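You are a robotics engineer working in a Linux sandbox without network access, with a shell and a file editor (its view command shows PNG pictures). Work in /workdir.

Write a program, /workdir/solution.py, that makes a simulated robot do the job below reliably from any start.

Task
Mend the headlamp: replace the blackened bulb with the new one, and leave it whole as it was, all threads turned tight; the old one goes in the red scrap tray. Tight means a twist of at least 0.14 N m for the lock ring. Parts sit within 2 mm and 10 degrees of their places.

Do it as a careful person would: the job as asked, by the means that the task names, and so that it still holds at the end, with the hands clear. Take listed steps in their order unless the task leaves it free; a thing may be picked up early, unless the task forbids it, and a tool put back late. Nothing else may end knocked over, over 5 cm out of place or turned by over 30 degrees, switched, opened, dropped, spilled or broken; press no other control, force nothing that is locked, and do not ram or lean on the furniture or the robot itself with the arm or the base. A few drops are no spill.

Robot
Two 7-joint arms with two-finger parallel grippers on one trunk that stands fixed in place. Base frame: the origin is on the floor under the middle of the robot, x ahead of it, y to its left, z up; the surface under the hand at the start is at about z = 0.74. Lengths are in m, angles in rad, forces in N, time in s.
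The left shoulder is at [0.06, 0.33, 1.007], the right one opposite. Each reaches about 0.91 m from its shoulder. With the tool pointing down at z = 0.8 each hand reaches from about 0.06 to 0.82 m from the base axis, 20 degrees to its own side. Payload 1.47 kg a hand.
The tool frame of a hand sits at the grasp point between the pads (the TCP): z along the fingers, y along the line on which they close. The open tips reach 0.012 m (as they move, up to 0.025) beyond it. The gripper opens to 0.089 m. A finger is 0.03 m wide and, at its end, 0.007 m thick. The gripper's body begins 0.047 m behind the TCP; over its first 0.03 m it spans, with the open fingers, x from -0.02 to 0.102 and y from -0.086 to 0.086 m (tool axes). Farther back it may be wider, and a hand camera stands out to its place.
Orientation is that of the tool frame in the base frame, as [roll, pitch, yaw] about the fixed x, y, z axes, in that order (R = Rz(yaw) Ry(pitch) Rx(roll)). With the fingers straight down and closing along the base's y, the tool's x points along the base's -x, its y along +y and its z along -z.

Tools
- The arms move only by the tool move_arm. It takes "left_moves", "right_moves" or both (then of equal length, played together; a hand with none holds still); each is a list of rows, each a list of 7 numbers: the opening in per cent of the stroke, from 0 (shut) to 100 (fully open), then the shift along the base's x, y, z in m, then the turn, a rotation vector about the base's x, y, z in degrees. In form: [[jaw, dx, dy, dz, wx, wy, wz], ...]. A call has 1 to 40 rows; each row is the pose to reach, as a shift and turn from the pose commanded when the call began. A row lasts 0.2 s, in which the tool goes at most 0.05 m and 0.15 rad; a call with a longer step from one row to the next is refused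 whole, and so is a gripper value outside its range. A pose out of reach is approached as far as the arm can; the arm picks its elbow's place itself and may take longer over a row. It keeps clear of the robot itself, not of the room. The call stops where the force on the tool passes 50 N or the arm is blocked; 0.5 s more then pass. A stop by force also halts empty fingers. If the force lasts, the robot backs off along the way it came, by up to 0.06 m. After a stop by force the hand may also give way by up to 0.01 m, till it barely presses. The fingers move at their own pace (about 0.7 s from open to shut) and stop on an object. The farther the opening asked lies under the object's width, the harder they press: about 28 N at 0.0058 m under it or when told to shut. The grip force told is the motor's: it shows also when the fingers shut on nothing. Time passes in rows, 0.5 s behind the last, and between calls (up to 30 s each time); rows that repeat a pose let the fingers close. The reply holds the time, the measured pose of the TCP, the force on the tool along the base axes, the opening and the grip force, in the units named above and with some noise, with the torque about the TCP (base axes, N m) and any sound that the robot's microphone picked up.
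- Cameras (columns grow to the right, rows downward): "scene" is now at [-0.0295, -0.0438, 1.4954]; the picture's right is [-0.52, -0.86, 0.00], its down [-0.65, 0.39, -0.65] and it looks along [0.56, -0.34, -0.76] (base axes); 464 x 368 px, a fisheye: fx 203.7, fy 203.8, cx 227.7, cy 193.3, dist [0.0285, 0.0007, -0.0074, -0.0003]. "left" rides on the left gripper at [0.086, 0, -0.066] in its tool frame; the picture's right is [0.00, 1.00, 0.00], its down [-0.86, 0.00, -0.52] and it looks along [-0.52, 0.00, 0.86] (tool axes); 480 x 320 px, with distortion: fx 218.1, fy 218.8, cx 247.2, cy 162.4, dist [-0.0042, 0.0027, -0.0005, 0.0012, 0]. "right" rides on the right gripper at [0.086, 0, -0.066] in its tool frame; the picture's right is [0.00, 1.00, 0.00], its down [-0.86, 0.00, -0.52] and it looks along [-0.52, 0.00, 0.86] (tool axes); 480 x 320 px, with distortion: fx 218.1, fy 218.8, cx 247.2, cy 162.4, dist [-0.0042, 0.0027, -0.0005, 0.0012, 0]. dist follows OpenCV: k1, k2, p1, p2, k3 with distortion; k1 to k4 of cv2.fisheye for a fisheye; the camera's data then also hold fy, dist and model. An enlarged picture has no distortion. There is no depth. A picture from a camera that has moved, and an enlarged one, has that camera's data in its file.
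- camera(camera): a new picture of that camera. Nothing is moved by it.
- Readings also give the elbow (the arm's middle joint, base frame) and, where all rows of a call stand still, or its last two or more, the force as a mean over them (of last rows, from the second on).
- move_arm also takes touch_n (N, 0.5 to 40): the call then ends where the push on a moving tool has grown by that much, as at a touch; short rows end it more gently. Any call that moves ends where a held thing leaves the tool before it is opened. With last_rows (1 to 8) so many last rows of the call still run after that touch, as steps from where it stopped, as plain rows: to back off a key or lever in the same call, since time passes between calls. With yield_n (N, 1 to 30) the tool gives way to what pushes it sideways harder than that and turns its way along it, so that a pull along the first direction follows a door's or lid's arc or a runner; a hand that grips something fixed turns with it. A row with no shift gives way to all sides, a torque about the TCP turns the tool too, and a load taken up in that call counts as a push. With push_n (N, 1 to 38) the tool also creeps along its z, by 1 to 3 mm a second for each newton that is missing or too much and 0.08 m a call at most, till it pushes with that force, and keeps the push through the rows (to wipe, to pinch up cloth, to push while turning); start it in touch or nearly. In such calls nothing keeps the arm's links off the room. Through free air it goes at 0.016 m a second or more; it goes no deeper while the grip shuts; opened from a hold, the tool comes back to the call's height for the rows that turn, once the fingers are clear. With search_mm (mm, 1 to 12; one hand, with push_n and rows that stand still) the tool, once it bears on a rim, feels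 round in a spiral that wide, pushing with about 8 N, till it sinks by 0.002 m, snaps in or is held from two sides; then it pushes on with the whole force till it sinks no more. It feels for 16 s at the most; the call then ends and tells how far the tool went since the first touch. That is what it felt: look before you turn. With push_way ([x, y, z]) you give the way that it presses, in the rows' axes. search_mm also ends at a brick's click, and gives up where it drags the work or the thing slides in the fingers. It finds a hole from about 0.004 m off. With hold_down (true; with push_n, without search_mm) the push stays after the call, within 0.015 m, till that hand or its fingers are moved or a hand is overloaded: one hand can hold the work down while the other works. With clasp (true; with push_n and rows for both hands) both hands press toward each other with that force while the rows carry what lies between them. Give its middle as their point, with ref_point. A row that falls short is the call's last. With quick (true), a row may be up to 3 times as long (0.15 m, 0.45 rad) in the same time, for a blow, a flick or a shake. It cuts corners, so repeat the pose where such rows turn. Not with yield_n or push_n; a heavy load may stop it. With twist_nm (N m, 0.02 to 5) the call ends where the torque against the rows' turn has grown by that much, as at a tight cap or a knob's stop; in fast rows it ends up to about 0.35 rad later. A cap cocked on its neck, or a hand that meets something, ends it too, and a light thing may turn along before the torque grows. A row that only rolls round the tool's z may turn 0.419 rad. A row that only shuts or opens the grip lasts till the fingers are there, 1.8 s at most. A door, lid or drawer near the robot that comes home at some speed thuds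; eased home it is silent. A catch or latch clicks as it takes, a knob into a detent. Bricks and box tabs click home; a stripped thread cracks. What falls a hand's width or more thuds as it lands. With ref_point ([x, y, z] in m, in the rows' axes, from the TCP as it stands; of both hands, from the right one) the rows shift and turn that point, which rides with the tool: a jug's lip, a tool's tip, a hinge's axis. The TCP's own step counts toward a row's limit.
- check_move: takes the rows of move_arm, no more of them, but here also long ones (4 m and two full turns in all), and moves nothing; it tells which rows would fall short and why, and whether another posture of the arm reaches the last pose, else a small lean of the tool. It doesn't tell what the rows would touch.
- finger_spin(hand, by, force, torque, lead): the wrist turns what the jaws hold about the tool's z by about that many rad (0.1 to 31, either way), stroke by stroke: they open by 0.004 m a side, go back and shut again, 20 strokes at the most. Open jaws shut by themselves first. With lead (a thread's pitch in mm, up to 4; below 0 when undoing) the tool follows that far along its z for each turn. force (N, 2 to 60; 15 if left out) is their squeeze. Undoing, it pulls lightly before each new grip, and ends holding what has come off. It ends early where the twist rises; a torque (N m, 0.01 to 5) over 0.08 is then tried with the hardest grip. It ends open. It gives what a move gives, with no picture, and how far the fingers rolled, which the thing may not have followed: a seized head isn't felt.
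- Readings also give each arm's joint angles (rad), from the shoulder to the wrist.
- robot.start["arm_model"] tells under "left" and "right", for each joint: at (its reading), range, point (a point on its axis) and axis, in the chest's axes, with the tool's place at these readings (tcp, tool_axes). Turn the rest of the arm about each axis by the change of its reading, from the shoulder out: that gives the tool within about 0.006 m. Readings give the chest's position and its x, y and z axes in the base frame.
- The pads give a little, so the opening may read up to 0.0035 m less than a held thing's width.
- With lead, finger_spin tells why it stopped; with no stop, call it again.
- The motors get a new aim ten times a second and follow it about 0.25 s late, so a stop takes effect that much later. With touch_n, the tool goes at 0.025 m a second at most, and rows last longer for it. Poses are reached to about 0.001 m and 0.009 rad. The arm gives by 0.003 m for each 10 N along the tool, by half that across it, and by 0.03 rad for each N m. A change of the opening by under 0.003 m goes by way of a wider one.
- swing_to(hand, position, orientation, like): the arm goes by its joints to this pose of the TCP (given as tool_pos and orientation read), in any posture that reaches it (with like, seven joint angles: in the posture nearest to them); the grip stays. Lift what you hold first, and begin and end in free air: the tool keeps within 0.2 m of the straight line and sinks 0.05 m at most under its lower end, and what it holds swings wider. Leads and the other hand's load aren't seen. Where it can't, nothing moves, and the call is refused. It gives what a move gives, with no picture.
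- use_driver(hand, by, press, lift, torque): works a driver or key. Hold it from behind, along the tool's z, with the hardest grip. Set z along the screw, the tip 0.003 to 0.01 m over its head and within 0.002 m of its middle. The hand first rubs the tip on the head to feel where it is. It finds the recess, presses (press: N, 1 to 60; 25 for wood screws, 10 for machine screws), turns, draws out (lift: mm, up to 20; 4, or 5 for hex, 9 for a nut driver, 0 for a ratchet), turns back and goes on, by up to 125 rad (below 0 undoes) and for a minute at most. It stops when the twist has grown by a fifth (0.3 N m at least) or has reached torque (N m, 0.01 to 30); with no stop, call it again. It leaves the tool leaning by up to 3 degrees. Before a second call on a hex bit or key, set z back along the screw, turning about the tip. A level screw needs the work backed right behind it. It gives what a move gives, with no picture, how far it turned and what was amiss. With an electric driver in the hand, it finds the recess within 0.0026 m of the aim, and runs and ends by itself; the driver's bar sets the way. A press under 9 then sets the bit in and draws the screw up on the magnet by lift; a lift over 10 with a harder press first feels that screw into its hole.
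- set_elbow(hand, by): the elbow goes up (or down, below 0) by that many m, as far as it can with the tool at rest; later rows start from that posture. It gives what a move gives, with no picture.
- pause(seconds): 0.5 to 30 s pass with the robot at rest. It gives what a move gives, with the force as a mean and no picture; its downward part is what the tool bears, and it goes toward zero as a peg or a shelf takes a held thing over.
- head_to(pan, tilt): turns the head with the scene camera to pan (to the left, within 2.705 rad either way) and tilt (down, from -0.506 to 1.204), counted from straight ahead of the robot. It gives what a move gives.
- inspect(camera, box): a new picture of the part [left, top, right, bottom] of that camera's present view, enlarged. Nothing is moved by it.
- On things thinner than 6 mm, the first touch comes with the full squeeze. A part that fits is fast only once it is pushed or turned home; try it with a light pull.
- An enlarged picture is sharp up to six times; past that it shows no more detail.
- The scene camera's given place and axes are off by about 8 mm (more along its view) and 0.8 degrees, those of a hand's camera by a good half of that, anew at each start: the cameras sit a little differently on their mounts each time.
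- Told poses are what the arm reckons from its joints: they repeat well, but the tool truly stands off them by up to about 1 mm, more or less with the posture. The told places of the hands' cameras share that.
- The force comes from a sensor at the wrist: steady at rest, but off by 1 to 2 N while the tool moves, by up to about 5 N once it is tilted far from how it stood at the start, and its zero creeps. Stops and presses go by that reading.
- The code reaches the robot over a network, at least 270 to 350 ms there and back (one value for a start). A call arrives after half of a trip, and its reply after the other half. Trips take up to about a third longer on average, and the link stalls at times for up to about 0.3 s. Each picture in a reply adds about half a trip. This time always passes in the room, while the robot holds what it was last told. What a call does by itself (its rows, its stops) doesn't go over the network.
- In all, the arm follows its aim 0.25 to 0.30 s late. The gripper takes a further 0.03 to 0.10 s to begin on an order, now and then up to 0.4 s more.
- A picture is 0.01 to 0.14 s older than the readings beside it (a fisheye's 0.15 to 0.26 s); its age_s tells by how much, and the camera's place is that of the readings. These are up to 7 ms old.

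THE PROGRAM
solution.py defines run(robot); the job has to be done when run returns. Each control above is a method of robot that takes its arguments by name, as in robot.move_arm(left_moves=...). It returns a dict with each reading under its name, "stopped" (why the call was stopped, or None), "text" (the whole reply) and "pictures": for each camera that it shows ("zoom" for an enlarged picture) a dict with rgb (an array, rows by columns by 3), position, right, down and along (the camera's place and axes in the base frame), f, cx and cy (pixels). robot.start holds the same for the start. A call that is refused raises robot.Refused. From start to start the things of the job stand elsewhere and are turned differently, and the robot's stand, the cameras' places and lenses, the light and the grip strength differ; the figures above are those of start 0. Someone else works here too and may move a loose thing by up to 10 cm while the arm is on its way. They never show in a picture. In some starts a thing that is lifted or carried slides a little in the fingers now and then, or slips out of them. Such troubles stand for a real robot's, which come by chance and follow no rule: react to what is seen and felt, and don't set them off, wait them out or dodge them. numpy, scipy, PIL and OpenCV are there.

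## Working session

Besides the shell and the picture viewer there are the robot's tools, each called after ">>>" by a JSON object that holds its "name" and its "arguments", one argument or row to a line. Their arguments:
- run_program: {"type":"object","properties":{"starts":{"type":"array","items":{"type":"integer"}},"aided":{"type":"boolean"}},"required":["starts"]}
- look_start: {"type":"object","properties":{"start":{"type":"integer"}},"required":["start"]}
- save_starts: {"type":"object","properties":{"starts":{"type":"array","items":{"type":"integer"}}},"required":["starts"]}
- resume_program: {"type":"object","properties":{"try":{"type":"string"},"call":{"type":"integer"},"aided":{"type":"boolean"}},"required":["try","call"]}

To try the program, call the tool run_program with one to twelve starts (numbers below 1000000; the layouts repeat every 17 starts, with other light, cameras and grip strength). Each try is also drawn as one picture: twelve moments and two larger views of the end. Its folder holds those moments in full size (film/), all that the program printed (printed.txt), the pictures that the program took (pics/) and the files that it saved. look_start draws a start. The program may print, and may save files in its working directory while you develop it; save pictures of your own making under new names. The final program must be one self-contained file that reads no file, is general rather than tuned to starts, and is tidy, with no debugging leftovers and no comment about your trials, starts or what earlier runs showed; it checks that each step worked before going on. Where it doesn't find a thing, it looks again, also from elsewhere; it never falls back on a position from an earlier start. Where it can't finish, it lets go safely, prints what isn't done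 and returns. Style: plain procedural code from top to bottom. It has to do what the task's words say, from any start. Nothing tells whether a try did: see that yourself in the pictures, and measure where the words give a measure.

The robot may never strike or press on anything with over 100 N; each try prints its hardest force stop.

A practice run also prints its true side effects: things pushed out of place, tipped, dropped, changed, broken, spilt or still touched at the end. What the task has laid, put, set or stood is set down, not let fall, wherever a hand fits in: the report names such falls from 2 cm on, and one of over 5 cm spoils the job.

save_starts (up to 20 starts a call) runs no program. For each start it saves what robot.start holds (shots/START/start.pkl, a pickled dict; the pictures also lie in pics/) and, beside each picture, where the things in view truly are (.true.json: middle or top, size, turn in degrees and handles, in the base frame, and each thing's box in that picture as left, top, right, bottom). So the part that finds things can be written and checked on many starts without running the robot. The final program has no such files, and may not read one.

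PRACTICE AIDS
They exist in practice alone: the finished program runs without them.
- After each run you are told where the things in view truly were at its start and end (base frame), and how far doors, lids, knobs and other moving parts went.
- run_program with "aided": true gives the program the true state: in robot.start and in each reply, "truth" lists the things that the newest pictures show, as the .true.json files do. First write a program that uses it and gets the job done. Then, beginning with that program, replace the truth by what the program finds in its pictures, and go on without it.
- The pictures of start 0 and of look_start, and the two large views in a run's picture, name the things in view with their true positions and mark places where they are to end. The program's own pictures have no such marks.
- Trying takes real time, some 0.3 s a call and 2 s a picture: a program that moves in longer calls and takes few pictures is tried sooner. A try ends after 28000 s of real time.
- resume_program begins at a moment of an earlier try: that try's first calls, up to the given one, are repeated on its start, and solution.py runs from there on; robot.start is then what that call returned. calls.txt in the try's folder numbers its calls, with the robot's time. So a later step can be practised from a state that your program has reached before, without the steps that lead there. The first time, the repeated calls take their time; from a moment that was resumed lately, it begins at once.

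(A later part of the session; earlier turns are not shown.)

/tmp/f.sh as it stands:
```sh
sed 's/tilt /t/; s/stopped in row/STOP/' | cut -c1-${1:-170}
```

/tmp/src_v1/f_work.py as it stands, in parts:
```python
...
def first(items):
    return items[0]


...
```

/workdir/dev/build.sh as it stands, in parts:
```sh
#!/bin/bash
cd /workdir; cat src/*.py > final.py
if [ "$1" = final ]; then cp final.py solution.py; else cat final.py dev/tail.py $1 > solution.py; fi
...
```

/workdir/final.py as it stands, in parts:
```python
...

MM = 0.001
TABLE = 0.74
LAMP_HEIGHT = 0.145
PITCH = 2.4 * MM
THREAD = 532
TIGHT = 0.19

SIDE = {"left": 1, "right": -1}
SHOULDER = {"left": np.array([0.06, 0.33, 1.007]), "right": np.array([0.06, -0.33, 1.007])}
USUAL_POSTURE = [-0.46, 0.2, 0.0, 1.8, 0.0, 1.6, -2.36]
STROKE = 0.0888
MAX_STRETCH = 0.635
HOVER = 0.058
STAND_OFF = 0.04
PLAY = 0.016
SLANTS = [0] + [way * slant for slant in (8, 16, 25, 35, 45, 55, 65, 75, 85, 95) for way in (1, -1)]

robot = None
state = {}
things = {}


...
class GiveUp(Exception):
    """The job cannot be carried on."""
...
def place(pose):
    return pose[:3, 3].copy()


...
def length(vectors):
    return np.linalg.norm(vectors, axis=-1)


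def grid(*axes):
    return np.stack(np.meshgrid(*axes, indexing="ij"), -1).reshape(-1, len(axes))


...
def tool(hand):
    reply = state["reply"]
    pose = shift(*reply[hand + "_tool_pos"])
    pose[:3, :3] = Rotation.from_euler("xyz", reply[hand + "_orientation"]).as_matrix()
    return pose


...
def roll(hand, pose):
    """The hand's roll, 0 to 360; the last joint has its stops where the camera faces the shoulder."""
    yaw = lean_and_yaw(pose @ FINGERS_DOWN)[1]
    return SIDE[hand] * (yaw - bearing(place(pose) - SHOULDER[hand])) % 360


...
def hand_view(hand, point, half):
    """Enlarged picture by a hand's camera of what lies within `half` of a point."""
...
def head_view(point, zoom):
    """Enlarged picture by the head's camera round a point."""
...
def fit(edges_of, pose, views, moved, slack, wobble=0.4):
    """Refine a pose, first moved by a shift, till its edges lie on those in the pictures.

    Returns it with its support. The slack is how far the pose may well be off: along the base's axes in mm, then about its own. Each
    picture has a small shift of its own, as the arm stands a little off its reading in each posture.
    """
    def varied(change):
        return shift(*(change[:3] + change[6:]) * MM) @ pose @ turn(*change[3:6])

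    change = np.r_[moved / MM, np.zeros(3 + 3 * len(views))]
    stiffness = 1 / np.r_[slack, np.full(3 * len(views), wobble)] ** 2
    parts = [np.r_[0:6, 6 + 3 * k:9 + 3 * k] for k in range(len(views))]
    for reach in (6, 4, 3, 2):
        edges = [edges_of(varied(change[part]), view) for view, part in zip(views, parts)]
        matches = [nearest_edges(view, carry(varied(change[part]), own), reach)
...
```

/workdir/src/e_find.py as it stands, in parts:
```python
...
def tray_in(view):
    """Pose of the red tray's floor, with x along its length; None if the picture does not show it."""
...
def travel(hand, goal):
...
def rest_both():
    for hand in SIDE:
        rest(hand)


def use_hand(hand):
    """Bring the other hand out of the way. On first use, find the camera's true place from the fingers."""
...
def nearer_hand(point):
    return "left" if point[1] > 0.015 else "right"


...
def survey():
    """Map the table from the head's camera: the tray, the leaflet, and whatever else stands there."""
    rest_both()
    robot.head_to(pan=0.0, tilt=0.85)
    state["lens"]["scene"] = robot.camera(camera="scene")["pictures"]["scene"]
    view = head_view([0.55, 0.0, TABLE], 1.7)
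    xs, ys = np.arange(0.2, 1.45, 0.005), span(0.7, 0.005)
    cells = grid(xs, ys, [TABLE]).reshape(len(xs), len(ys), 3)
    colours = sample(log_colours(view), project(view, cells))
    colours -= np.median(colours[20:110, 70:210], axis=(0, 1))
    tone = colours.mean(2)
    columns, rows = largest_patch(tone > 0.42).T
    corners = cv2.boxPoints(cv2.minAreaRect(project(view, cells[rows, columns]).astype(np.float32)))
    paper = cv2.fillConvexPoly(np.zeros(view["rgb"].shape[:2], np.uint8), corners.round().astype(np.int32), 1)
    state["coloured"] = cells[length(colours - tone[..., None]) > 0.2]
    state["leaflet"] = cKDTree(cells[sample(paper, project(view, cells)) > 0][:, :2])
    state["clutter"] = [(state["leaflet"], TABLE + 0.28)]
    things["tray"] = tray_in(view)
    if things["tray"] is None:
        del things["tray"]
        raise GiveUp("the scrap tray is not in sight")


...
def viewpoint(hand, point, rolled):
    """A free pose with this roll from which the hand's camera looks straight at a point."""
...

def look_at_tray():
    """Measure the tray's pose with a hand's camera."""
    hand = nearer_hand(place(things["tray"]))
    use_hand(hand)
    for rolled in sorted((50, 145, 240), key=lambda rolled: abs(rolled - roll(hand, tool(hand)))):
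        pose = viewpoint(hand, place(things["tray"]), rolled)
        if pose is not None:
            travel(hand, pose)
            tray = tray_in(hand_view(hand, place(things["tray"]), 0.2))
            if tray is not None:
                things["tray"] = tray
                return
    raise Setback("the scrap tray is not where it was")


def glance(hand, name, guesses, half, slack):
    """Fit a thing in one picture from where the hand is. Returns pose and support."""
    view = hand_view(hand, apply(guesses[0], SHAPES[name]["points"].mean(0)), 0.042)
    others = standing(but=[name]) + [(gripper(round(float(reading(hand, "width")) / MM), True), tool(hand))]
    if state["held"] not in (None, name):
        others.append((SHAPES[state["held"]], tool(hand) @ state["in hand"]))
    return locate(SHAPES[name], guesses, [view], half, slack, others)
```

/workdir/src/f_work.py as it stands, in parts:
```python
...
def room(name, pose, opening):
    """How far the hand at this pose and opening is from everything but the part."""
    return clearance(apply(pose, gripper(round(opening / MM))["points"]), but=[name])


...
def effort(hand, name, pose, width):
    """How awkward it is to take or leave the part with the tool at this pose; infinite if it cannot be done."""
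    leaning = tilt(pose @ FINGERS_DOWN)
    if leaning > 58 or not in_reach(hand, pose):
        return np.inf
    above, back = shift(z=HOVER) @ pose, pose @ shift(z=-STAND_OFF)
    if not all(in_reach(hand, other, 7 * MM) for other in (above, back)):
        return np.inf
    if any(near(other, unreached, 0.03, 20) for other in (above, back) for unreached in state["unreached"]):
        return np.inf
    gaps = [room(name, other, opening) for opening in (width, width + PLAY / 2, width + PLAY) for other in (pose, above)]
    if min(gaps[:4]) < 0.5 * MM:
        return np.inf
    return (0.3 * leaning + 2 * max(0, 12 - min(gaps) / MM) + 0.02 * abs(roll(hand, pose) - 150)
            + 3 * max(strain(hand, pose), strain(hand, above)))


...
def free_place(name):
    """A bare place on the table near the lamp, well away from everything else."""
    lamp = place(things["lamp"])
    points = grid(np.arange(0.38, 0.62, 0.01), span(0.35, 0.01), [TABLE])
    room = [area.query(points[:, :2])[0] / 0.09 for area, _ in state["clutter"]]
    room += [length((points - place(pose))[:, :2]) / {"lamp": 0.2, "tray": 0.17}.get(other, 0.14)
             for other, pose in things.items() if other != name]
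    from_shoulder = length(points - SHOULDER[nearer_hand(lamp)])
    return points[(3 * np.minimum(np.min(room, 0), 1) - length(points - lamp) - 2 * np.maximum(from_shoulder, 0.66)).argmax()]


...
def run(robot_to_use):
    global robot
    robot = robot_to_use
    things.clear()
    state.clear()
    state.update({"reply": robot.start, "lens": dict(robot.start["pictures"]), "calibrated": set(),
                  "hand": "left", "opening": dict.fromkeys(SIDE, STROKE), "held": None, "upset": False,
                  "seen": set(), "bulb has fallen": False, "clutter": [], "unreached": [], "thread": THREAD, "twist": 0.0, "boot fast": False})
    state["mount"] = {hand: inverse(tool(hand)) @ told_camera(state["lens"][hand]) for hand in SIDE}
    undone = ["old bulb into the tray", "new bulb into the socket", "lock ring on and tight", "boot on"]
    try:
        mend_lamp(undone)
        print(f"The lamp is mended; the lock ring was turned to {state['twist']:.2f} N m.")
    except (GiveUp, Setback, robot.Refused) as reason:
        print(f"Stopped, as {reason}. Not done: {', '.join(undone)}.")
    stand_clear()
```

```bash
cd /workdir; python3 - <<'E'
def sub(p,old,new):
    s=open(p).read(); assert s.count(old)==1,(p,old,s.count(old)); open(p,'w').write(s.replace(old,new))
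sub('src/d_fit.py','''    Returns it with its support. The slack is how far the pose may well be off: along the base's axes in mm, then about its own. Each
    picture has a small shift of its own, as the arm stands a little off its reading in each posture.
''','''    Returns it with its support. The slack is how far the pose may well be off: along the base's axes
    in mm, then about its own. Each picture has a small shift of its own (the wobble, in mm), as the
    arm stands a little off its reading in each posture.
''')
sub('src/f_work.py','''    gaps = [room(name, other, opening) for opening in (width, width + PLAY / 2, width + PLAY) for other in (pose, above)]
''','''    gaps = [room(name, other, width + extra) for extra in (0, PLAY / 2, PLAY) for other in (pose, above)]
''')
sub('src/f_work.py','''    room = [area.query(points[:, :2])[0] / 0.09 for area, _ in state["clutter"]]
    room += [length((points - place(pose))[:, :2]) / {"lamp": 0.2, "tray": 0.17}.get(other, 0.14)
             for other, pose in things.items() if other != name]
    from_shoulder = length(points - SHOULDER[nearer_hand(lamp)])
    return points[(3 * np.minimum(np.min(room, 0), 1) - length(points - lamp) - 2 * np.maximum(from_shoulder, 0.66)).argmax()]
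''','''    gaps = [area.query(points[:, :2])[0] / 0.09 for area, _ in state["clutter"]]
    gaps += [length((points - place(pose))[:, :2]) / {"lamp": 0.2, "tray": 0.17}.get(other, 0.14)
             for other, pose in things.items() if other != name]
    from_shoulder = length(points - SHOULDER[nearer_hand(lamp)])
    merit = 3 * np.minimum(np.min(gaps, 0), 1) - length(points - lamp) - 2 * np.maximum(from_shoulder, 0.66)
    return points[merit.argmax()]
''')
sub('src/f_work.py','''    state.update({"reply": robot.start, "lens": dict(robot.start["pictures"]), "calibrated": set(),
                  "hand": "left", "opening": dict.fromkeys(SIDE, STROKE), "held": None, "upset": False,
                  "seen": set(), "bulb has fallen": False, "clutter": [], "unreached": [], "thread": THREAD, "twist": 0.0, "boot fast": False})
''','''    state.update({"reply": robot.start, "lens": dict(robot.start["pictures"]), "calibrated": set(),
                  "hand": "left", "opening": dict.fromkeys(SIDE, STROKE), "held": None, "upset": False,
                  "seen": set(), "clutter": [], "unreached": [], "bulb has fallen": False,
                  "thread": THREAD, "twist": 0.0, "boot fast": False})
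''')
sub('src/e_find.py','''    things["tray"] = tray_in(view)
    if things["tray"] is None:
        del things["tray"]
        raise GiveUp("the scrap tray is not in sight")
''','''    tray = tray_in(view)
    if tray is None:
        look_at_tray()
    else:
        things["tray"] = tray
''')
s=open('src/e_find.py').read()
old=s[s.index('def look_at_tray'):s.index('def glance')]
sub('src/e_find.py',old,'''def tray_spots():
    """Spots where the tray may be, the likeliest first."""
    if "tray" in things:
        yield place(things["tray"])
    rest_both()
    tray = tray_in(head_view([0.55, 0.0, TABLE], 1.7))
    if tray is not None:
        yield place(tray)
    yield from grid([0.6, 0.4], [-0.3, 0.0, 0.3], [TABLE])


def tray_near(spot):
    """The tray's pose in a hand camera's picture of a spot; None if it shows from no side."""
    hand = nearer_hand(spot)
    use_hand(hand)
    for rolled in sorted((50, 145, 240), key=lambda rolled: abs(rolled - roll(hand, tool(hand)))):
        pose = viewpoint(hand, spot, rolled)
        if pose is not None:
            travel(hand, pose)
            tray = tray_in(hand_view(hand, spot, 0.2))
            if tray is not None:
                return tray
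    return None


def look_at_tray():
    """Measure the tray's pose from close by, once more if it stands off the middle of the picture."""
    for spot in tray_spots():
        tray = tray_near(spot)
        if tray is not None and length(place(tray) - spot) > 0.04:
            tray = tray_near(place(tray))
        if tray is not None:
            things["tray"] = tray
            return
    raise GiveUp("the scrap tray cannot be found")


''')
sub('src/a_head.py','''MM = 0.001
TABLE = 0.74
LAMP_HEIGHT = 0.145
PITCH = 2.4 * MM
THREAD = 532
TIGHT = 0.19
''','''MM = 0.001
TABLE = 0.74
LAMP_HEIGHT = 0.145
PITCH = 2.4 * MM        # of the lock ring's thread
THREAD = 532            # the ring's turn from the start of its thread till it clamps
TIGHT = 0.19            # N m
''')
sub('src/a_head.py','''STROKE = 0.0888
MAX_STRETCH = 0.635
HOVER = 0.058
STAND_OFF = 0.04
PLAY = 0.016
''','''STROKE = 0.0888
MAX_STRETCH = 0.635     # from the shoulder to the wrist
HOVER = 0.058           # a carried part over its place
STAND_OFF = 0.04        # the hand behind its grip, for a last look
PLAY = 0.016            # how much wider than a part the fingers open
''')
E
tail -c 200 src/c_see.py | cat -A | tail -5; dev/build.sh; grep -n -A3 "^$" final.py | grep -c xxx; python3 - <<'E'
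import re,ast
s=open('/workdir/final.py').read()
print([s[:m.start()].count('\n')+1 for m in re.finditer(r'\n\n\n\n',s)])
t=ast.parse(s)
names=[n.name for n in t.body if isinstance(n,(ast.FunctionDef,ast.ClassDef))]+[x.id for n in t.body if isinstance(n,ast.Assign) for x in n.targets if isinstance(x,ast.Name)]
print([n for n in names if len(re.findall(r'\b'+n+r'\b',s))<2])
print([i+1 for i,l in enumerate(s.split('\n')) if len(l)>120])
for m in re.finditer(r'# -----',s): print(repr(s[m.start()-6:m.start()]),end=' ')
E
```

```text
x = np.r_[middle - extent, middle + extent].round().astype(int).tolist()$
    picture = robot.inspect(camera="scene", box=box)["pictures"]["zoom"]$
    return make_view(picture, told_camera(picture))$
$
$
1471 final.py
0
[284]
['run']
[]
'"""\n\n\n' '80)\n\n\n' ' * 2)\n' ')\n\n\n\n\n' ']))\n\n\n' 'ort\n\n\n' 'ut]\n\n\n' 'ht"\n\n\n' 'rs)\n\n\n' '0)]\n\n\n' 'lse\n\n\n' 't")\n\n\n' 
```

```bash
cd /workdir; python3 - <<'E'
import glob
fs=sorted(glob.glob('src/*.py'))
for i,p in enumerate(fs):
    s=open(p).read().strip('\n')+'\n'
    open(p,'w').write(('\n\n' if i else '')+s)
p='src/a_head.py'; s=open(p).read()
s=s.replace('''robot = None
state = {}
things = {}
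''','''robot = None
state = {}              # the last reply, and what is known of the robot and of the job's progress
things = {}             # the pose of each thing found so far
''')
open(p,'w').write(s)
E
dev/build.sh; python3 - <<'E'
import re
s=open('/workdir/final.py').read()
for m in re.finditer(r'# -----',s): print(repr(s[m.start()-5:m.start()]),end=' ')
E
```

```text
1471 final.py
'""\n\n\n' '0)\n\n\n' '2)\n\n\n' '))\n\n\n' '))\n\n\n' 'rt\n\n\n' 't]\n\n\n' 't"\n\n\n' 's)\n\n\n' ')]\n\n\n' 'se\n\n\n' '")\n\n\n' 
```

>>> {"name": "run_program", "arguments": {
  "starts": [119,128,136,145,120,122,124,126,129,131,133,135]
}}

```text
start 119: the program ran to its end; ended at 1011 s after 365 calls; force stops 0; side effects: none; picture: runs/046_start119/film.png
truly, at the start (base frame, m): new bulb middle [0.558, -0.003, 0.764], turned 21.0 degrees; rubber boot middle [0.66, -0.05, 0.859], turned -90.0 degrees; scrap top [0.66, -0.32, 0.744], turned -90.0 degrees; yellow marked input gear middle [0.34, 0.09, 0.748], turned -102.0 degrees; bulb block middle [0.7, 0.2, 0.765], turned -90.0 degrees
truly, at the end (base frame, m): new bulb middle [0.657, -0.05, 0.842], turned -89.0 degrees; rubber boot middle [0.66, -0.05, 0.859], turned -90.0 degrees; blackened bulb middle [0.656, -0.315, 0.756], turned -27.0 degrees; scrap top [0.66, -0.32, 0.744], turned -90.0 degrees; red scrap tray middle [0.66, -0.32, 0.755], turned -90.0 degrees
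The lamp is mended; the lock ring was turned to 0.22 N m.

start 128: the program ran to its end; ended at 1212 s after 505 calls; force stops 0; side effects: none; picture: runs/046_start128/film.png
truly, at the start (base frame, m): new bulb middle [0.78, 0.284, 0.751], turned 76.0 degrees; rubber boot middle [0.66, 0.05, 0.859], turned -90.0 degrees; scrap top [0.66, -0.22, 0.744], turned -90.0 degrees; yellow marked input gear middle [0.34, 0.19, 0.748], turned -102.0 degrees; red scrap tray middle [0.66, -0.22, 0.755], turned -90.0 degrees; bulb block middle [0.674, 0.341, 0.765], turned -86.0 degrees
truly, at the end (base frame, m): new bulb middle [0.657, 0.05, 0.842], turned -90.0 degrees; rubber boot middle [0.66, 0.05, 0.859], turned -92.0 degrees; blackened bulb middle [0.657, -0.224, 0.755], turned -153.0 degrees; scrap top [0.66, -0.22, 0.744], turned -90.0 degrees; bulb block middle [0.674, 0.341, 0.765], turned -86.0 degrees; yellow marked input gear middle [0.34, 0.19, 0.748], turned -102.0 degrees
Setback: the boot is no longer where it was
Setback: the boot does not stay on
The lamp is mended; the lock ring was turned to 0.22 N m.

start 136: the program ran to its end; ended at 1273 s after 508 calls; force stops 0; side effects: none; picture: runs/046_start136/film.png
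truly, at the start (base frame, m): new bulb middle [0.558, -0.003, 0.764], turned 21.0 degrees; rubber boot middle [0.66, -0.05, 0.859], turned -90.0 degrees; scrap top [0.66, -0.32, 0.744], turned -90.0 degrees; red scrap tray middle [0.66, -0.32, 0.755], turned -90.0 degrees
truly, at the end (base frame, m): new bulb middle [0.657, -0.05, 0.842], turned -89.0 degrees; rubber boot middle [0.66, -0.05, 0.859], turned -87.0 degrees; blackened bulb middle [0.655, -0.314, 0.755], turned -25.0 degrees; scrap top [0.66, -0.32, 0.744], turned -90.0 degrees; red scrap tray middle [0.66, -0.32, 0.755], turned -90.0 degrees
Setback: the ring is no longer where it was
Setback: the boot does not stay on
The lamp is mended; the lock ring was turned to 0.20 N m.

start 145: the program ran to its end; ended at 933 s after 354 calls; force stops 0; side effects: none; picture: runs/046_start145/film.png
truly, at the start (base frame, m): new bulb middle [0.78, 0.284, 0.751], turned 76.0 degrees; rubber boot middle [0.66, 0.05, 0.859], turned -90.0 degrees; scrap top [0.66, -0.22, 0.744], turned -90.0 degrees; yellow marked input gear middle [0.34, 0.19, 0.748], turned -102.0 degrees; bulb block middle [0.674, 0.341, 0.765], turned -86.0 degrees
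truly, at the end (base frame, m): new bulb middle [0.657, 0.05, 0.842], turned -91.0 degrees; rubber boot middle [0.66, 0.05, 0.859], turned -90.0 degrees; blackened bulb middle [0.656, -0.22, 0.755], turned -149.0 degrees; scrap top [0.66, -0.22, 0.744], turned -90.0 degrees; bulb block middle [0.674, 0.341, 0.765], turned -86.0 degrees; yellow marked input gear middle [0.34, 0.19, 0.748], turned -102.0 degrees
The lamp is mended; the lock ring was turned to 0.20 N m.

start 120: the program ran to its end; ended at 827 s after 317 calls; force stops 0; side effects: none; picture: runs/046_start120/film.png
truly, at the start (base frame, m): new bulb middle [0.677, 0.079, 0.775], turned 91.0 degrees; rubber boot middle [0.66, -0.05, 0.859], turned -90.0 degrees; scrap top [0.66, -0.32, 0.744], turned -90.0 degrees; yellow marked input gear middle [0.34, 0.09, 0.748], turned -102.0 degrees; red scrap tray middle [0.66, -0.32, 0.755], turned -90.0 degrees
truly, at the end (base frame, m): new bulb middle [0.657, -0.05, 0.842], turned -91.0 degrees; rubber boot middle [0.66, -0.05, 0.859], turned -90.0 degrees; blackened bulb middle [0.657, -0.318, 0.756], turned -16.0 degrees; scrap top [0.66, -0.32, 0.744], turned -90.0 degrees; red scrap tray middle [0.66, -0.32, 0.755], turned -90.0 degrees
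The lamp is mended; the lock ring was turned to 0.19 N m.

start 122: the program ran to its end; ended at 830 s after 317 calls; force stops 0; side effects: none; picture: runs/046_start122/film.png
truly, at the start (base frame, m): new bulb middle [0.707, 0.179, 0.775], turned 56.0 degrees; rubber boot middle [0.66, 0.05, 0.859], turned -90.0 degrees; scrap top [0.66, -0.22, 0.744], turned -90.0 degrees; yellow marked input gear middle [0.34, 0.19, 0.748], turned -102.0 degrees; bulb block middle [0.7, 0.3, 0.765], turned -90.0 degrees
truly, at the end (base frame, m): new bulb middle [0.657, 0.05, 0.842], turned -89.0 degrees; rubber boot middle [0.66, 0.05, 0.859], turned -91.0 degrees; blackened bulb middle [0.657, -0.224, 0.755], turned -154.0 degrees; scrap top [0.66, -0.22, 0.744], turned -90.0 degrees; yellow marked input gear middle [0.34, 0.19, 0.748], turned -102.0 degrees; bulb block middle [0.7, 0.3, 0.765], turned -90.0 degrees
The lamp is mended; the lock ring was turned to 0.20 N m.

start 124: the program ran to its end; ended at 812 s after 311 calls; force stops 0; side effects: none; picture: runs/046_start124/film.png
truly, at the start (base frame, m): new bulb middle [0.704, 0.083, 0.775], turned 157.0 degrees; rubber boot middle [0.66, -0.05, 0.859], turned -90.0 degrees; scrap top [0.66, -0.32, 0.744], turned -90.0 degrees; yellow marked input gear middle [0.34, 0.09, 0.748], turned -102.0 degrees; bulb block middle [0.7, 0.2, 0.765], turned -90.0 degrees
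truly, at the end (base frame, m): new bulb middle [0.657, -0.05, 0.842], turned -89.0 degrees; rubber boot middle [0.66, -0.05, 0.859], turned -90.0 degrees; blackened bulb middle [0.655, -0.317, 0.755], turned -31.0 degrees; scrap top [0.66, -0.32, 0.744], turned -90.0 degrees; red scrap tray middle [0.66, -0.32, 0.755], turned -90.0 degrees
The lamp is mended; the lock ring was turned to 0.21 N m.

start 126: the program ran to its end; ended at 796 s after 305 calls; force stops 0; side effects: none; picture: runs/046_start126/film.png
truly, at the start (base frame, m): new bulb middle [0.547, 0.143, 0.775], turned -137.0 degrees; rubber boot middle [0.66, 0.15, 0.859], turned -90.0 degrees; scrap top [0.66, -0.12, 0.744], turned -90.0 degrees; yellow marked input gear middle [0.34, 0.29, 0.748], turned -102.0 degrees; red scrap tray middle [0.66, -0.12, 0.755], turned -90.0 degrees
truly, at the end (base frame, m): new bulb middle [0.657, 0.15, 0.842], turned -90.0 degrees; rubber boot middle [0.66, 0.15, 0.859], turned -90.0 degrees; blackened bulb middle [0.66, -0.123, 0.756], turned -150.0 degrees; scrap top [0.66, -0.12, 0.744], turned -90.0 degrees; yellow marked input gear middle [0.34, 0.29, 0.748], turned -102.0 degrees; bulb block middle [0.7, 0.4, 0.765], turned -90.0 degrees
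The lamp is mended; the lock ring was turned to 0.19 N m.

start 129: the program ran to its end; ended at 875 s after 331 calls; force stops 0; side effects: none; picture: runs/046_start129/film.png
truly, at the start (base frame, m): new bulb middle [0.724, 0.256, 0.775], turned -124.0 degrees; rubber boot middle [0.66, 0.15, 0.859], turned -90.0 degrees; scrap top [0.66, -0.12, 0.744], turned -90.0 degrees; yellow marked input gear middle [0.34, 0.29, 0.748], turned -102.0 degrees; red scrap tray middle [0.66, -0.12, 0.755], turned -90.0 degrees
truly, at the end (base frame, m): new bulb middle [0.657, 0.15, 0.842], turned -90.0 degrees; rubber boot middle [0.66, 0.15, 0.859], turned -90.0 degrees; blackened bulb middle [0.661, -0.123, 0.755], turned -153.0 degrees; scrap top [0.66, -0.12, 0.744], turned -90.0 degrees; yellow marked input gear middle [0.34, 0.29, 0.748], turned -102.0 degrees; bulb block middle [0.7, 0.4, 0.765], turned -90.0 degrees
The lamp is mended; the lock ring was turned to 0.21 N m.

start 131: the program ran to its end; ended at 830 s after 324 calls; force stops 0; side effects: none; picture: runs/046_start131/film.png
truly, at the start (base frame, m): new bulb middle [0.695, 0.17, 0.775], turned 13.0 degrees; rubber boot middle [0.66, 0.05, 0.859], turned -90.0 degrees; scrap top [0.66, -0.22, 0.744], turned -90.0 degrees; yellow marked input gear middle [0.34, 0.19, 0.748], turned -102.0 degrees
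truly, at the end (base frame, m): new bulb middle [0.657, 0.05, 0.842], turned -89.0 degrees; rubber boot middle [0.66, 0.05, 0.859], turned -90.0 degrees; blackened bulb middle [0.655, -0.223, 0.755], turned -154.0 degrees; scrap top [0.66, -0.22, 0.744], turned -90.0 degrees; yellow marked input gear middle [0.34, 0.19, 0.748], turned -102.0 degrees; bulb block middle [0.7, 0.3, 0.765], turned -90.0 degrees
The lamp is mended; the lock ring was turned to 0.21 N m.

start 133: the program ran to its end; ended at 884 s after 321 calls; force stops 0; side effects: none; picture: runs/046_start133/film.png
truly, at the start (base frame, m): new bulb middle [0.509, 0.168, 0.775], turned 125.0 degrees; rubber boot middle [0.66, -0.05, 0.859], turned -90.0 degrees; scrap top [0.66, -0.32, 0.744], turned -90.0 degrees; yellow marked input gear middle [0.34, 0.09, 0.748], turned -102.0 degrees; red scrap tray middle [0.66, -0.32, 0.755], turned -90.0 degrees
truly, at the end (base frame, m): new bulb middle [0.657, -0.05, 0.842], turned -90.0 degrees; rubber boot middle [0.66, -0.05, 0.859], turned -90.0 degrees; blackened bulb middle [0.653, -0.316, 0.755], turned -27.0 degrees; scrap top [0.66, -0.32, 0.744], turned -90.0 degrees; red scrap tray middle [0.66, -0.32, 0.755], turned -90.0 degrees
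Setback: the boot is no longer where it was
The lamp is mended; the lock ring was turned to 0.20 N m.

start 135: the program ran to its end; ended at 901 s after 351 calls; force stops 0; side effects: none; picture: runs/046_start135/film.png
truly, at the start (base frame, m): new bulb middle [0.649, 0.245, 0.775], turned 14.0 degrees; rubber boot middle [0.66, 0.1, 0.859], turned -90.0 degrees; scrap top [0.66, -0.17, 0.744], turned -90.0 degrees; yellow marked input gear middle [0.34, 0.24, 0.748], turned -102.0 degrees
truly, at the end (base frame, m): new bulb middle [0.657, 0.1, 0.842], turned -91.0 degrees; rubber boot middle [0.66, 0.1, 0.859], turned -90.0 degrees; blackened bulb middle [0.661, -0.172, 0.755], turned -155.0 degrees; scrap top [0.66, -0.17, 0.744], turned -90.0 degrees; yellow marked input gear middle [0.34, 0.24, 0.748], turned -102.0 degrees; bulb block middle [0.7, 0.35, 0.765], turned -90.0 degrees
The lamp is mended; the lock ring was turned to 0.22 N m.
```

```bash
cd /workdir; for s in 128 136; do n=$(grep -n "> plan boot" runs/046_start$s/log.txt | sed -n 2p | cut -d: -f1); echo == $s; tail -n +$n runs/046_start$s/log.txt | sed -E 's/q3 .* st [0-9]+//' | /tmp/f.sh 140 | awk '/> lower/{c++} c>=1' | head -75; done
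```

```text
== 128
 990.8 c388 > lower left 4
 993.4 c389     l 3  [658.6  52.3 946. ] t2.7@112 yaw 120.1  w 29.6 F [-0.8  0.3  0.3] Mz 0.010   
 996.2 c390     l 9 {'touch_n': 6} [658.5  52.3 906.4] t2.6@111 yaw 120.2  w 29.6 F [-0.7  0.4  0.5] Mz 0.020   
 997.7 c391     l 3  [658.5  52.4 906.2] t3.0@109 yaw 120.2  w 29.6 F [-0.9  0.4  0.5] Mz 0.020   
1001.6 c392     l 27 {'touch_n': 4} [658.4  53.5 894.7] t3.0@109 yaw 120.2  w 29.6 F [-0.7  1.4 -0.1] Mz 0.030 STOP 15 (left hand): the forc
1001.6 c392   over 3.2
1001.6 c392 > bear left 10
1003.1 c393     l 3  [658.8  53.3 893.7] t2.7@110 yaw 120.2  w 29.6 F [-1.4  3.   2.1] Mz 0.010   
1004.6 c394     l 3  [658.6  53.4 890.6] t2.7@111 yaw 120.1  w 29.6 F [-0.6  1.1  1.6] Mz 0.010   
1006.2 c395     l 3  [658.6  53.4 890.1] t2.6@109 yaw 120.2  w 29.6 F [-1.3  0.9  4.1] Mz 0.030   
1007.7 c396     l 3  [658.8  53.1 889.9] t2.5@112 yaw 120.2  w 29.6 F [-1.9  1.2  6.8] Mz 0.040   
1009.2 c397     l 3  [659.   53.  889.8] t2.5@112 yaw 120.2  w 29.6 F [-2.5  1.4  7.9] Mz 0.040   
1010.7 c398     l 3  [659.   53.  889.8] t2.5@112 yaw 120.2  w 29.6 F [-2.4  1.5  8.1] Mz 0.050   
1012.2 c399     l 3  [659.2  52.9 889.7] t2.4@110 yaw 120.2  w 29.6 F [-3.1  1.4  9.5] Mz 0.060   
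1012.2 c399   -> True
1012.2 c399 > bear left -2.5
1013.7 c400     l 3  [659.2  53.  889.8] t2.5@109 yaw 120.2  w 29.6 F [-1.6  1.1  4.5] Mz 0.030   
1015.2 c401     l 3  [659.1  53.1 890.1] t2.7@110 yaw 120.2  w 29.6 F [-0.9  0.7  2. ] Mz 0.020   
1016.7 c402     l 3  [659.   53.1 891. ] t2.7@110 yaw 120.2  w 29.6 F [-0.8  0.5  0.5] Mz 0.010   
1018.2 c403     l 3  [659.2  53.1 892.1] t2.7@110 yaw 120.2  w 29.6 F [-1.   0.5  0.4] Mz 0.020   
1019.7 c404     l 3  [659.   53.2 893.1] t2.7@110 yaw 120.2  w 29.6 F [-0.7  0.4  0.5] Mz 0.010   
1021.2 c405     l 3  [659.   53.  894.2] t2.7@110 yaw 120.2  w 29.6 F [-0.8  0.4  0.5] Mz 0.010   
1022.7 c406     l 3  [659.   53.  894.1] t2.7@110 yaw 120.2  w 29.6 F [-0.8  0.5  0.5] Mz 0.010   
1024.3 c407     l 3  [658.9  53.2 894.7] t2.7@110 yaw 120.2  w 29.6 F [-0.7  0.4  0.5] Mz 0.010   
1025.8 c408     l 3  [658.8  53.1 895.8] t2.7@110 yaw 120.2  w 29.6 F [-0.6  0.2  0.3] Mz 0.010   
1027.3 c409     l 3  [658.8  52.9 896.7] t2.7@110 yaw 120.2  w 29.6 F [-0.9  0.3  0.5] Mz 0.010   
1027.3 c409   -> False
1029.8 c410     l 8  [659.1  52.3 949.4] t2.7@110 yaw 120.2  w 29.6 F [-0.7  0.4  0.2] Mz 0.020   
1029.8 c410 > recover left
1032.1 c411     l 3  [637.6  62.5 956.1] t2.9@118 yaw 120.1  w 29.6 F [-0.9  0.7  0.4] Mz 0.010   
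1033.5 c412     l 0 {'hand': 'left', 'by': 0.2} [637.6  62.4 956.1] t2.9@118 yaw 120.1  w 29.6 F [-0.7  0.5  0.4] Mz 0.010   
1034.8 c413     l 0 {'seconds': 0.5} [637.6  62.4 956. ] t2.9@118 yaw 120.1  w 29.6 F [-0.9  0.5  0.2] Mz 0.010   
1037.3 c414     l 8  [458.3  72.2 956. ] t2.9@110 yaw 119.7  w 29.6 F [-0.5  0.6  0.3] Mz 0.010   
1038.5 c415     l 0 {'hand': 'left', 'by': 0.2} [458.5  72.2 955.9] t2.9@110 yaw 119.7  w 29.6 F [-0.6  0.6  0.1] Mz 0.010   
1039.8 c416     l 0 {'seconds': 0.5} [458.5  72.2 956. ] t2.9@110 yaw 119.7  w 29.6 F [-0.7  0.6  0.4] Mz 0.020   
1042.0 c417     l 6  [459.   72.3 855.3] t2.5@112 yaw 120.2  w 29.6 F [-0.9  0.6  0.5] Mz 0.010   
1043.2 c418     l 0 {'hand': 'left', 'by': 0.2} [459.1  72.2 855.5] t2.5@112 yaw 120.2  w 29.6 F [-0.8  0.7  0.4] Mz 0.020   
1044.6 c419     l 0 {'seconds': 0.5} [459.1  72.2 855.5] t2.5@112 yaw 120.2  w 29.6 F [-0.5  0.7  0.6] Mz 0.010   
1044.6 c419 > measure_in_hand left
1044.6 c420 LOCATE boot 4 1 [459.9  69.8 798.7] t1.8@104 yaw -0.0 sup 0.70 moved [ 0.1 -0.5  1. ] [-2.  -0.5 -0.1] 0.6s
1044.6 c420   in hand [  0.    0.1 -56.8] t0.8@-171 yaw -120.2
1044.6 c420 > lower left
1047.2 c421     l 3  [460.2  70.6 850.8] t0.8@118 yaw 120.2  w 29.6 F [-1.   0.3  0.3] Mz 0.020   
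1050.0 c422     l 9 {'touch_n': 5} [459.   70.6 811.5] t0.8@118 yaw 120.2  w 29.6 F [-0.8  0.5  0.8] Mz 0.010   
1051.5 c423     l 3  [460.3  70.4 812.7] t0.8@118 yaw 120.2  w 29.6 F [-0.9  0.4  0.5] Mz 0.010   
1056.2 c424     l 28 {'touch_n': 3} [459.3  70.7 796.2] t1.0@145 yaw 119.7  w 29.6 F [-0.7  0.3  1.3] Mz 0.020 STOP 19 (left hand): the forc
1056.2 c424   over -0.6
1056.2 c424 > release left
1057.7 c425     l 2  [459.3  70.7 796.2] t1.0@145 yaw 119.7  w 45.2 F [-0.5  0.3  1. ] Mz 0.020   
1060.0 c426     l 7  [459.1  71.3 836.8] t1.1@143 yaw 119.7  w 45.2 F [-0.8  0.5  0.7] Mz 0.000   
1062.1 c427     l 6  [458.2  71.2 865.9] t1.0@145 yaw 119.7  w 45.2 F [-0.7  0.6  1.1] Mz 0.010   
1062.1 c427 > find boot
1062.1 c427 > examine boot False
1066.2 c428     l 15  [480.5  76.1 873. ] t0.1@44 yaw -152.9  w 45.2 F [-0.7  0.5  1. ] Mz 0.010   
1067.4 c429     l 0 {'hand': 'left', 'by': 0.2} [480.4  76.  873.1] t0.1@43 yaw -153.0  w 45.2 F [-0.7  0.5  0.8] Mz 0.010   
1068.7 c430     l 0 {'seconds': 0.5} [480.4  76.1 873.1] t0.1@43 yaw -153.0  w 45.2 F [-0.7  0.5  0.8] Mz 0.010   
1070.5 c431     l 2  [480.4  76.1 873. ] t0.1@43 yaw -153.0  w 88.4 F [-0.8  0.5  1. ] Mz 0.010   
1075.2 c433     l 16  [463.2  49.3 873.4] t0.1@-106 yaw 112.1  w 88.4 F [-0.4  0.6  1.2] Mz 0.010   
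1076.4 c434     l 0 {'hand': 'left', 'by': 0.2} [463.3  49.4 873.3] t0.1@-106 yaw 112.1  w 88.4 F [-0.5  0.5  1.2] Mz 0.010   
1077.8 c435     l 0 {'seconds': 0.5} [463.3  49.4 873.3] t0.1@-106 yaw 112.1  w 88.4 F [-0.4  0.6  1.1] Mz 0.000   
1082.4 c437     l 16  [438.7  68.  873.2] t0.2@107 yaw 17.0  w 88.4 F [-0.5  0.1  1. ] Mz 0.010   
1083.6 c438     l 0 {'hand': 'left', 'by': 0.2} [438.7  68.  873.2] t0.2@107 yaw 17.0  w 88.4 F [-0.5  0.2  1.1] Mz 0.010   
1085.1 c439     l 0 {'seconds': 0.5} [438.7  68.  873.3] t0.2@107 yaw 17.0  w 88.4 F [-0.5  0.3  1.1] Mz 0.010   
1085.1 c440 LOCATE boot 5 3 [460.   69.7 739.4] t0.3@-27 yaw 0.0 sup 0.68  2.2s
1085.1 c440 > plan boot
1085.1 c440   plan left tool [460.3  69.6 800.8] t0.3@-27 yaw 119.5 slant 0 w 30 goal [659.6  50.5 833.8] tilt 0.0@0 yaw 0.0 3.1s
1085.1 c440 > grasp left boot
1092.6 c441     l 2  [438.7  68.  873.3] t0.2@107 yaw 17.0  w 46.4 F [-0.6  0.4  1.3] Mz 0.010   
1097.0 c442     l 17  [460.5  69.6 840.3] t0.4@29 yaw 119.3  w 46.4 F [-0.6  0.6  1.5] Mz 0.010   
1098.2 c443     l 0 {'hand': 'left', 'by': 0.2} [460.5  69.6 840.3] t0.4@29 yaw 119.3  w 46.4 F [-0.8  0.5  1.5] Mz 0.010   
1099.7 c444     l 0 {'seconds': 0.5} [460.5  69.6 840.3] t0.4@29 yaw 119.3  w 46.4 F [-0.7  0.6  1.4] Mz 0.020   
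1099.7 c445 LOCATE boot 1 1 [459.7  69.9 739.4] t0.5@-33 yaw -0.5 sup 0.67 moved [-0.3  0.2 -0. ] [ 0.1  0.2 -0. ] 0.1s
1101.8 c446     l 3  [460.5  69.5 841.2] t0.5@-49 yaw 119.8  w 46.4 F [-0.6  0.4  1.3] Mz 0.010   
1104.7 c447     l 8 {'touch_n': 8} [460.1  69.7 800.5] t0.6@-39 yaw 119.3  w 46.4 F [-0.6  0.4  1.4] Mz 0.000   
1106.2 c448     l 3  [460.1  69.7 800.6] t0.6@-39 yaw 119.3  w 46.4 F [-0.7  0.2  1.5] Mz 0.010   
== 136
1054.5 c398 > lower right 4
1057.1 c399     r 3  [658.7 -50.9 943.5] t3.2@-124 yaw -120.0  w 29.6 F [ 0.3 -0.6 -1.2] Mz 0.020   
1059.9 c400     r 9 {'touch_n': 6} [659.2 -50.7 903.9] t3.1@-124 yaw -120.0  w 29.6 F [ 0.1 -0.6 -1.4] Mz 0.020   
1061.4 c401     r 3  [659.3 -50.7 903.9] t3.1@-124 yaw -120.0  w 29.6 F [ 0.  -0.6 -1.5] Mz 0.020   
1065.8 c402     r 27 {'touch_n': 4} [658.8 -51.7 890.8] t3.8@-125 yaw -119.9  w 29.6 F [ 0.  -0.9 -0.4] Mz 0.030 STOP 18 (right hand): the f
1065.8 c402   over 1.8
1065.8 c402 > bear right 10
1067.3 c403     r 3  [658.9 -51.7 890.6] t3.7@-125 yaw -119.9  w 29.6 F [-1.  -1.1  2.9] Mz 0.010   
1068.7 c404     r 3  [659.  -51.6 890.5] t3.6@-125 yaw -119.9  w 29.6 F [-1.7 -1.4  6.2] Mz 0.000   
1070.2 c405     r 3  [659.1 -51.5 890.4] t3.6@-125 yaw -119.9  w 29.6 F [-2.  -1.2  7.7] Mz 0.010   
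1071.7 c406     r 3  [659.3 -51.3 890.3] t3.5@-126 yaw -119.9  w 29.6 F [-2.3 -1.3  9. ] Mz 0.020   
1073.2 c407     r 3  [659.3 -51.3 890.3] t3.5@-126 yaw -119.9  w 29.6 F [-2.3 -1.2  8.9] Mz 0.020   
1074.6 c408     r 3  [659.3 -51.3 890.3] t3.5@-126 yaw -119.9  w 29.6 F [-2.3 -1.3  8.9] Mz 0.020   
1076.1 c409     r 3  [659.3 -51.3 890.3] t3.5@-126 yaw -119.9  w 29.6 F [-2.3 -1.1  8.8] Mz 0.020   
1077.7 c410     r 3  [659.4 -51.1 890.2] t3.4@-126 yaw -119.9  w 29.6 F [-2.8 -1.6 10.4] Mz 0.020   
1077.7 c410   -> True
1077.7 c410 > bear right -2.5
1079.2 c411     r 3  [659.3 -51.3 890.3] t3.6@-126 yaw -119.9  w 29.6 F [-1.4 -1.4  5.2] Mz 0.030   
1080.8 c412     r 3  [659.2 -51.3 890.4] t3.7@-125 yaw -119.9  w 29.6 F [-0.7 -1.1  2.5] Mz 0.030   
1082.3 c413     r 3  [659.2 -51.3 890.7] t3.8@-125 yaw -119.9  w 29.6 F [ 0.  -0.3  0.1] Mz 0.020   
1083.8 c414     r 3  [659.1 -51.5 890.9] t3.8@-125 yaw -119.9  w 29.6 F [-0.1 -0.1 -0.3] Mz 0.020   
1085.2 c415     r 3  [658.9 -51.4 892. ] t3.8@-125 yaw -119.9  w 29.6 F [ 0.1 -0.3 -1.4] Mz 0.020   
1086.7 c416     r 3  [658.9 -51.4 892. ] t3.8@-125 yaw -119.9  w 29.6 F [ 0.  -0.4 -1.4] Mz 0.020   
1088.2 c417     r 3  [658.9 -51.4 892. ] t3.8@-125 yaw -119.9  w 29.6 F [ 0.  -0.3 -1.3] Mz 0.020   
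1089.7 c418     r 3  [659.  -51.5 892.6] t3.8@-125 yaw -119.9  w 29.6 F [ 0.2 -0.5 -1.4] Mz 0.020   
1091.1 c419     r 3  [659.  -51.5 892.5] t3.8@-125 yaw -119.9  w 29.6 F [ 0.4 -0.2 -1.4] Mz 0.030   
1092.6 c420     r 3  [659.  -51.5 892.5] t3.8@-125 yaw -119.9  w 29.6 F [ 0.3 -0.5 -1.4] Mz 0.030   
1092.6 c420   -> False
1095.1 c421     r 8  [658.7 -51.1 948.1] t3.2@-124 yaw -120.0  w 29.6 F [ 0.2  0.2 -1.4] Mz 0.020   
1095.1 c421 > recover right
1097.3 c422     r 3  [638.1 -61.3 952.8] t3.2@-122 yaw -120.0  w 29.6 F [ 0.1 -0.6 -1.3] Mz 0.030   
1098.6 c423     r 0 {'hand': 'right', 'by': 0.2} [637.9 -60.4 953.5] t3.2@-122 yaw -119.9  w 29.6 F [ 0.  -0.2 -1.9] Mz 0.020   
1099.9 c424     r 0 {'seconds': 0.5} [637.9 -60.5 953.3] t3.2@-122 yaw -119.9  w 29.6 F [ 0.2 -0.1 -1.8] Mz 0.020   
1102.8 c425     r 10  [439.7  14.1 953.7] t3.2@-104 yaw -100.3  w 29.6 F [ 0.5 -0.3 -1.3] Mz 0.020   
1104.0 c426     r 0 {'hand': 'right', 'by': 0.2} [439.8  14.2 953.7] t3.2@-104 yaw -100.3  w 29.6 F [ 0.5 -0.5 -1.4] Mz 0.020   
1105.2 c427     r 0 {'seconds': 0.5} [439.8  14.2 953.7] t3.2@-104 yaw -100.3  w 29.6 F [ 0.2 -0.5 -1.3] Mz 0.020   
1107.5 c428     r 7  [499.2  68.5 853.7] t3.3@-106 yaw -99.7  w 29.6 F [ 0.1 -0.5 -1.6] Mz 0.020   
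1108.9 c429     r 0 {'hand': 'right', 'by': 0.2} [499.2  68.5 854.1] t3.3@-105 yaw -99.7  w 29.6 F [-0.1 -0.8 -1.3] Mz 0.020   
1110.2 c430     r 0 {'seconds': 0.5} [499.3  68.5 854. ] t3.3@-105 yaw -99.7  w 29.6 F [-0.2 -0.4 -1.6] Mz 0.020   
1110.2 c430 > measure_in_hand right
1110.2 c431 LOCATE boot 4 1 [499.9  69.7 798.2] t0.6@64 yaw 20.3 sup 0.58 moved [-0.1 -0.4 -0. ] [-0.6  0.4  0. ] 0.7s
1110.2 c431   in hand [  1.9   0.1 -55.8] t3.9@173 yaw 120.0
1110.2 c431 > lower right
1112.8 c432     r 3  [499.2  68.3 849.9] t3.9@-112 yaw -100.2  w 29.6 F [-0.4 -0.3 -1.5] Mz 0.010   
1115.6 c433     r 9 {'touch_n': 5} [499.2  68.4 810.8] t3.7@-103 yaw -99.8  w 29.6 F [-0.2 -0.3 -1.6] Mz 0.020   
1117.1 c434     r 3  [499.1  68.4 810.8] t3.8@-111 yaw -99.9  w 29.6 F [-0.1 -0.3 -1.6] Mz 0.020   
1121.1 c435     r 27 {'touch_n': 3} [498.8  68.4 798.2] t4.3@-107 yaw -100.3  w 29.6 F [-0.3 -0.4 -0.8] Mz 0.020 STOP 16 (right hand): the f
1121.1 c435   over 2.4
1121.1 c435 > release right
1122.6 c436     r 2  [498.8  68.4 798.2] t4.3@-107 yaw -100.3  w 45.2 F [ 0.  -0.3 -1.2] Mz 0.020   
1124.6 c437     r 6  [497.9  65.  838.4] t4.3@-107 yaw -100.3  w 45.2 F [ 0.1 -0.5 -1. ] Mz 0.010   
1126.5 c438     r 5  [497.6  63.3 868. ] t4.3@-107 yaw -100.3  w 45.2 F [-0.2 -0.6 -1.4] Mz 0.020   
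1126.5 c438 > find boot
1126.5 c438 > examine boot False
1132.0 c439     r 22  [ 399.1 -500.6 1030.1] t0.2@87 yaw -71.5  w 45.2 F [-0.2 -0.3 -1.2] Mz 0.000   
1133.5 c440     r 0 {'hand': 'right', 'by': 0.2} [ 399.4 -500.2 1029.8] t0.1@70 yaw -71.5  w 45.2 F [-0.1 -0.4 -1.2] Mz 0.010   
1134.8 c441     r 0 {'seconds': 0.5} [ 399.3 -500.4 1030.1] t0.1@70 yaw -71.5  w 45.2 F [-0.1 -0.7 -1.2] Mz 0.010   
1139.5 c442     l 18  [476.9  62.1 883.7] t0.1@-71 yaw 19.4  w 88.7 F [0.3 0.  0. ] Mz -0.010   
1144.1 c444     l 16  [509.2  47.6 883.4] t0.1@25 yaw 114.6  w 88.7 F [0.2 0.  0. ] Mz -0.010   
1148.8 c446     l 16  [521.4  82.7 883.6] t0.3@-41 yaw -150.6  w 88.7 F [ 0.2  0.2 -0.1] Mz -0.010   
1148.8 c447 LOCATE boot 5 3 [499.3  71.2 740. ] t0.3@-65 yaw 0.0 sup 0.66  2.5s
1148.8 c447 > plan boot
1148.8 c447   plan right tool [499.5  71.  800.8] t0.3@-65 yaw -100.3 slant 0 w 30 goal [660.3 -49.7 833.2] tilt 0.0@0 yaw 0.0 3.6s
1148.8 c447 > grasp right boot
1160.7 c448     l 22  [ 399.8  499.6 1030. ] t0.4@-2 yaw 71.5  w 88.7 F [0.2 0.1 0.1] Mz -0.010   
1162.4 c449     l 0 {'hand': 'left', 'by': 0.2} [ 400.4  499.3 1029.8] t0.4@-2 yaw 71.5  w 88.7 F [0.4 0.  0. ] Mz -0.010   
1163.7 c450     l 0 {'seconds': 0.5} [ 400.3  499.4 1030. ] t0.4@-2 yaw 71.5  w 88.7 F [ 0.2  0.  -0.1] Mz -0.010   
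1165.0 c451     r 2  [ 400.3 -500.3 1030.1] t0.2@87 yaw -71.5  w 45.2 F [-0.4 -0.6 -0.9] Mz 0.000   
1170.6 c452     r 23  [498.9  70.9 840.1] t0.5@-67 yaw -100.1  w 45.2 F [ 0.1 -0.7 -1.2] Mz 0.010   
1172.0 c453     r 0 {'hand': 'right', 'by': 0.2} [499.1  71.  840.6] t0.4@-64 yaw -100.2  w 45.2 F [-0.3 -0.2 -1.1] Mz -0.010   
1173.3 c454     r 0 {'seconds': 0.5} [499.3  70.7 840.5] t0.4@-64 yaw -100.2  w 45.2 F [ 0.  -0.4 -1.1] Mz 0.000   
1173.3 c455 LOCATE boot 1 1 [499.6  70.7 740. ] t0.1@106 yaw 19.7 sup 0.68 moved [ 0.3 -0.5 -0. ] [-0.4 -0.2  0. ] 0.2s
1175.4 c456     r 3  [499.3  70.8 840.5] t0.2@58 yaw -100.2  w 45.2 F [ 0.2 -0.3 -1.1] Mz 0.000   
1178.3 c457     r 7 {'touch_n': 8} [499.6  71.4 801.1] t0.3@150 yaw -100.2  w 45.2 F [ 0.1 -0.1 -1.6] Mz 0.010   
1179.8 c458     r 3  [499.5  70.3 801.1] t0.3@37 yaw -100.7  w 45.2 F [ 0.  -0.3 -1.2] Mz 0.000   
```

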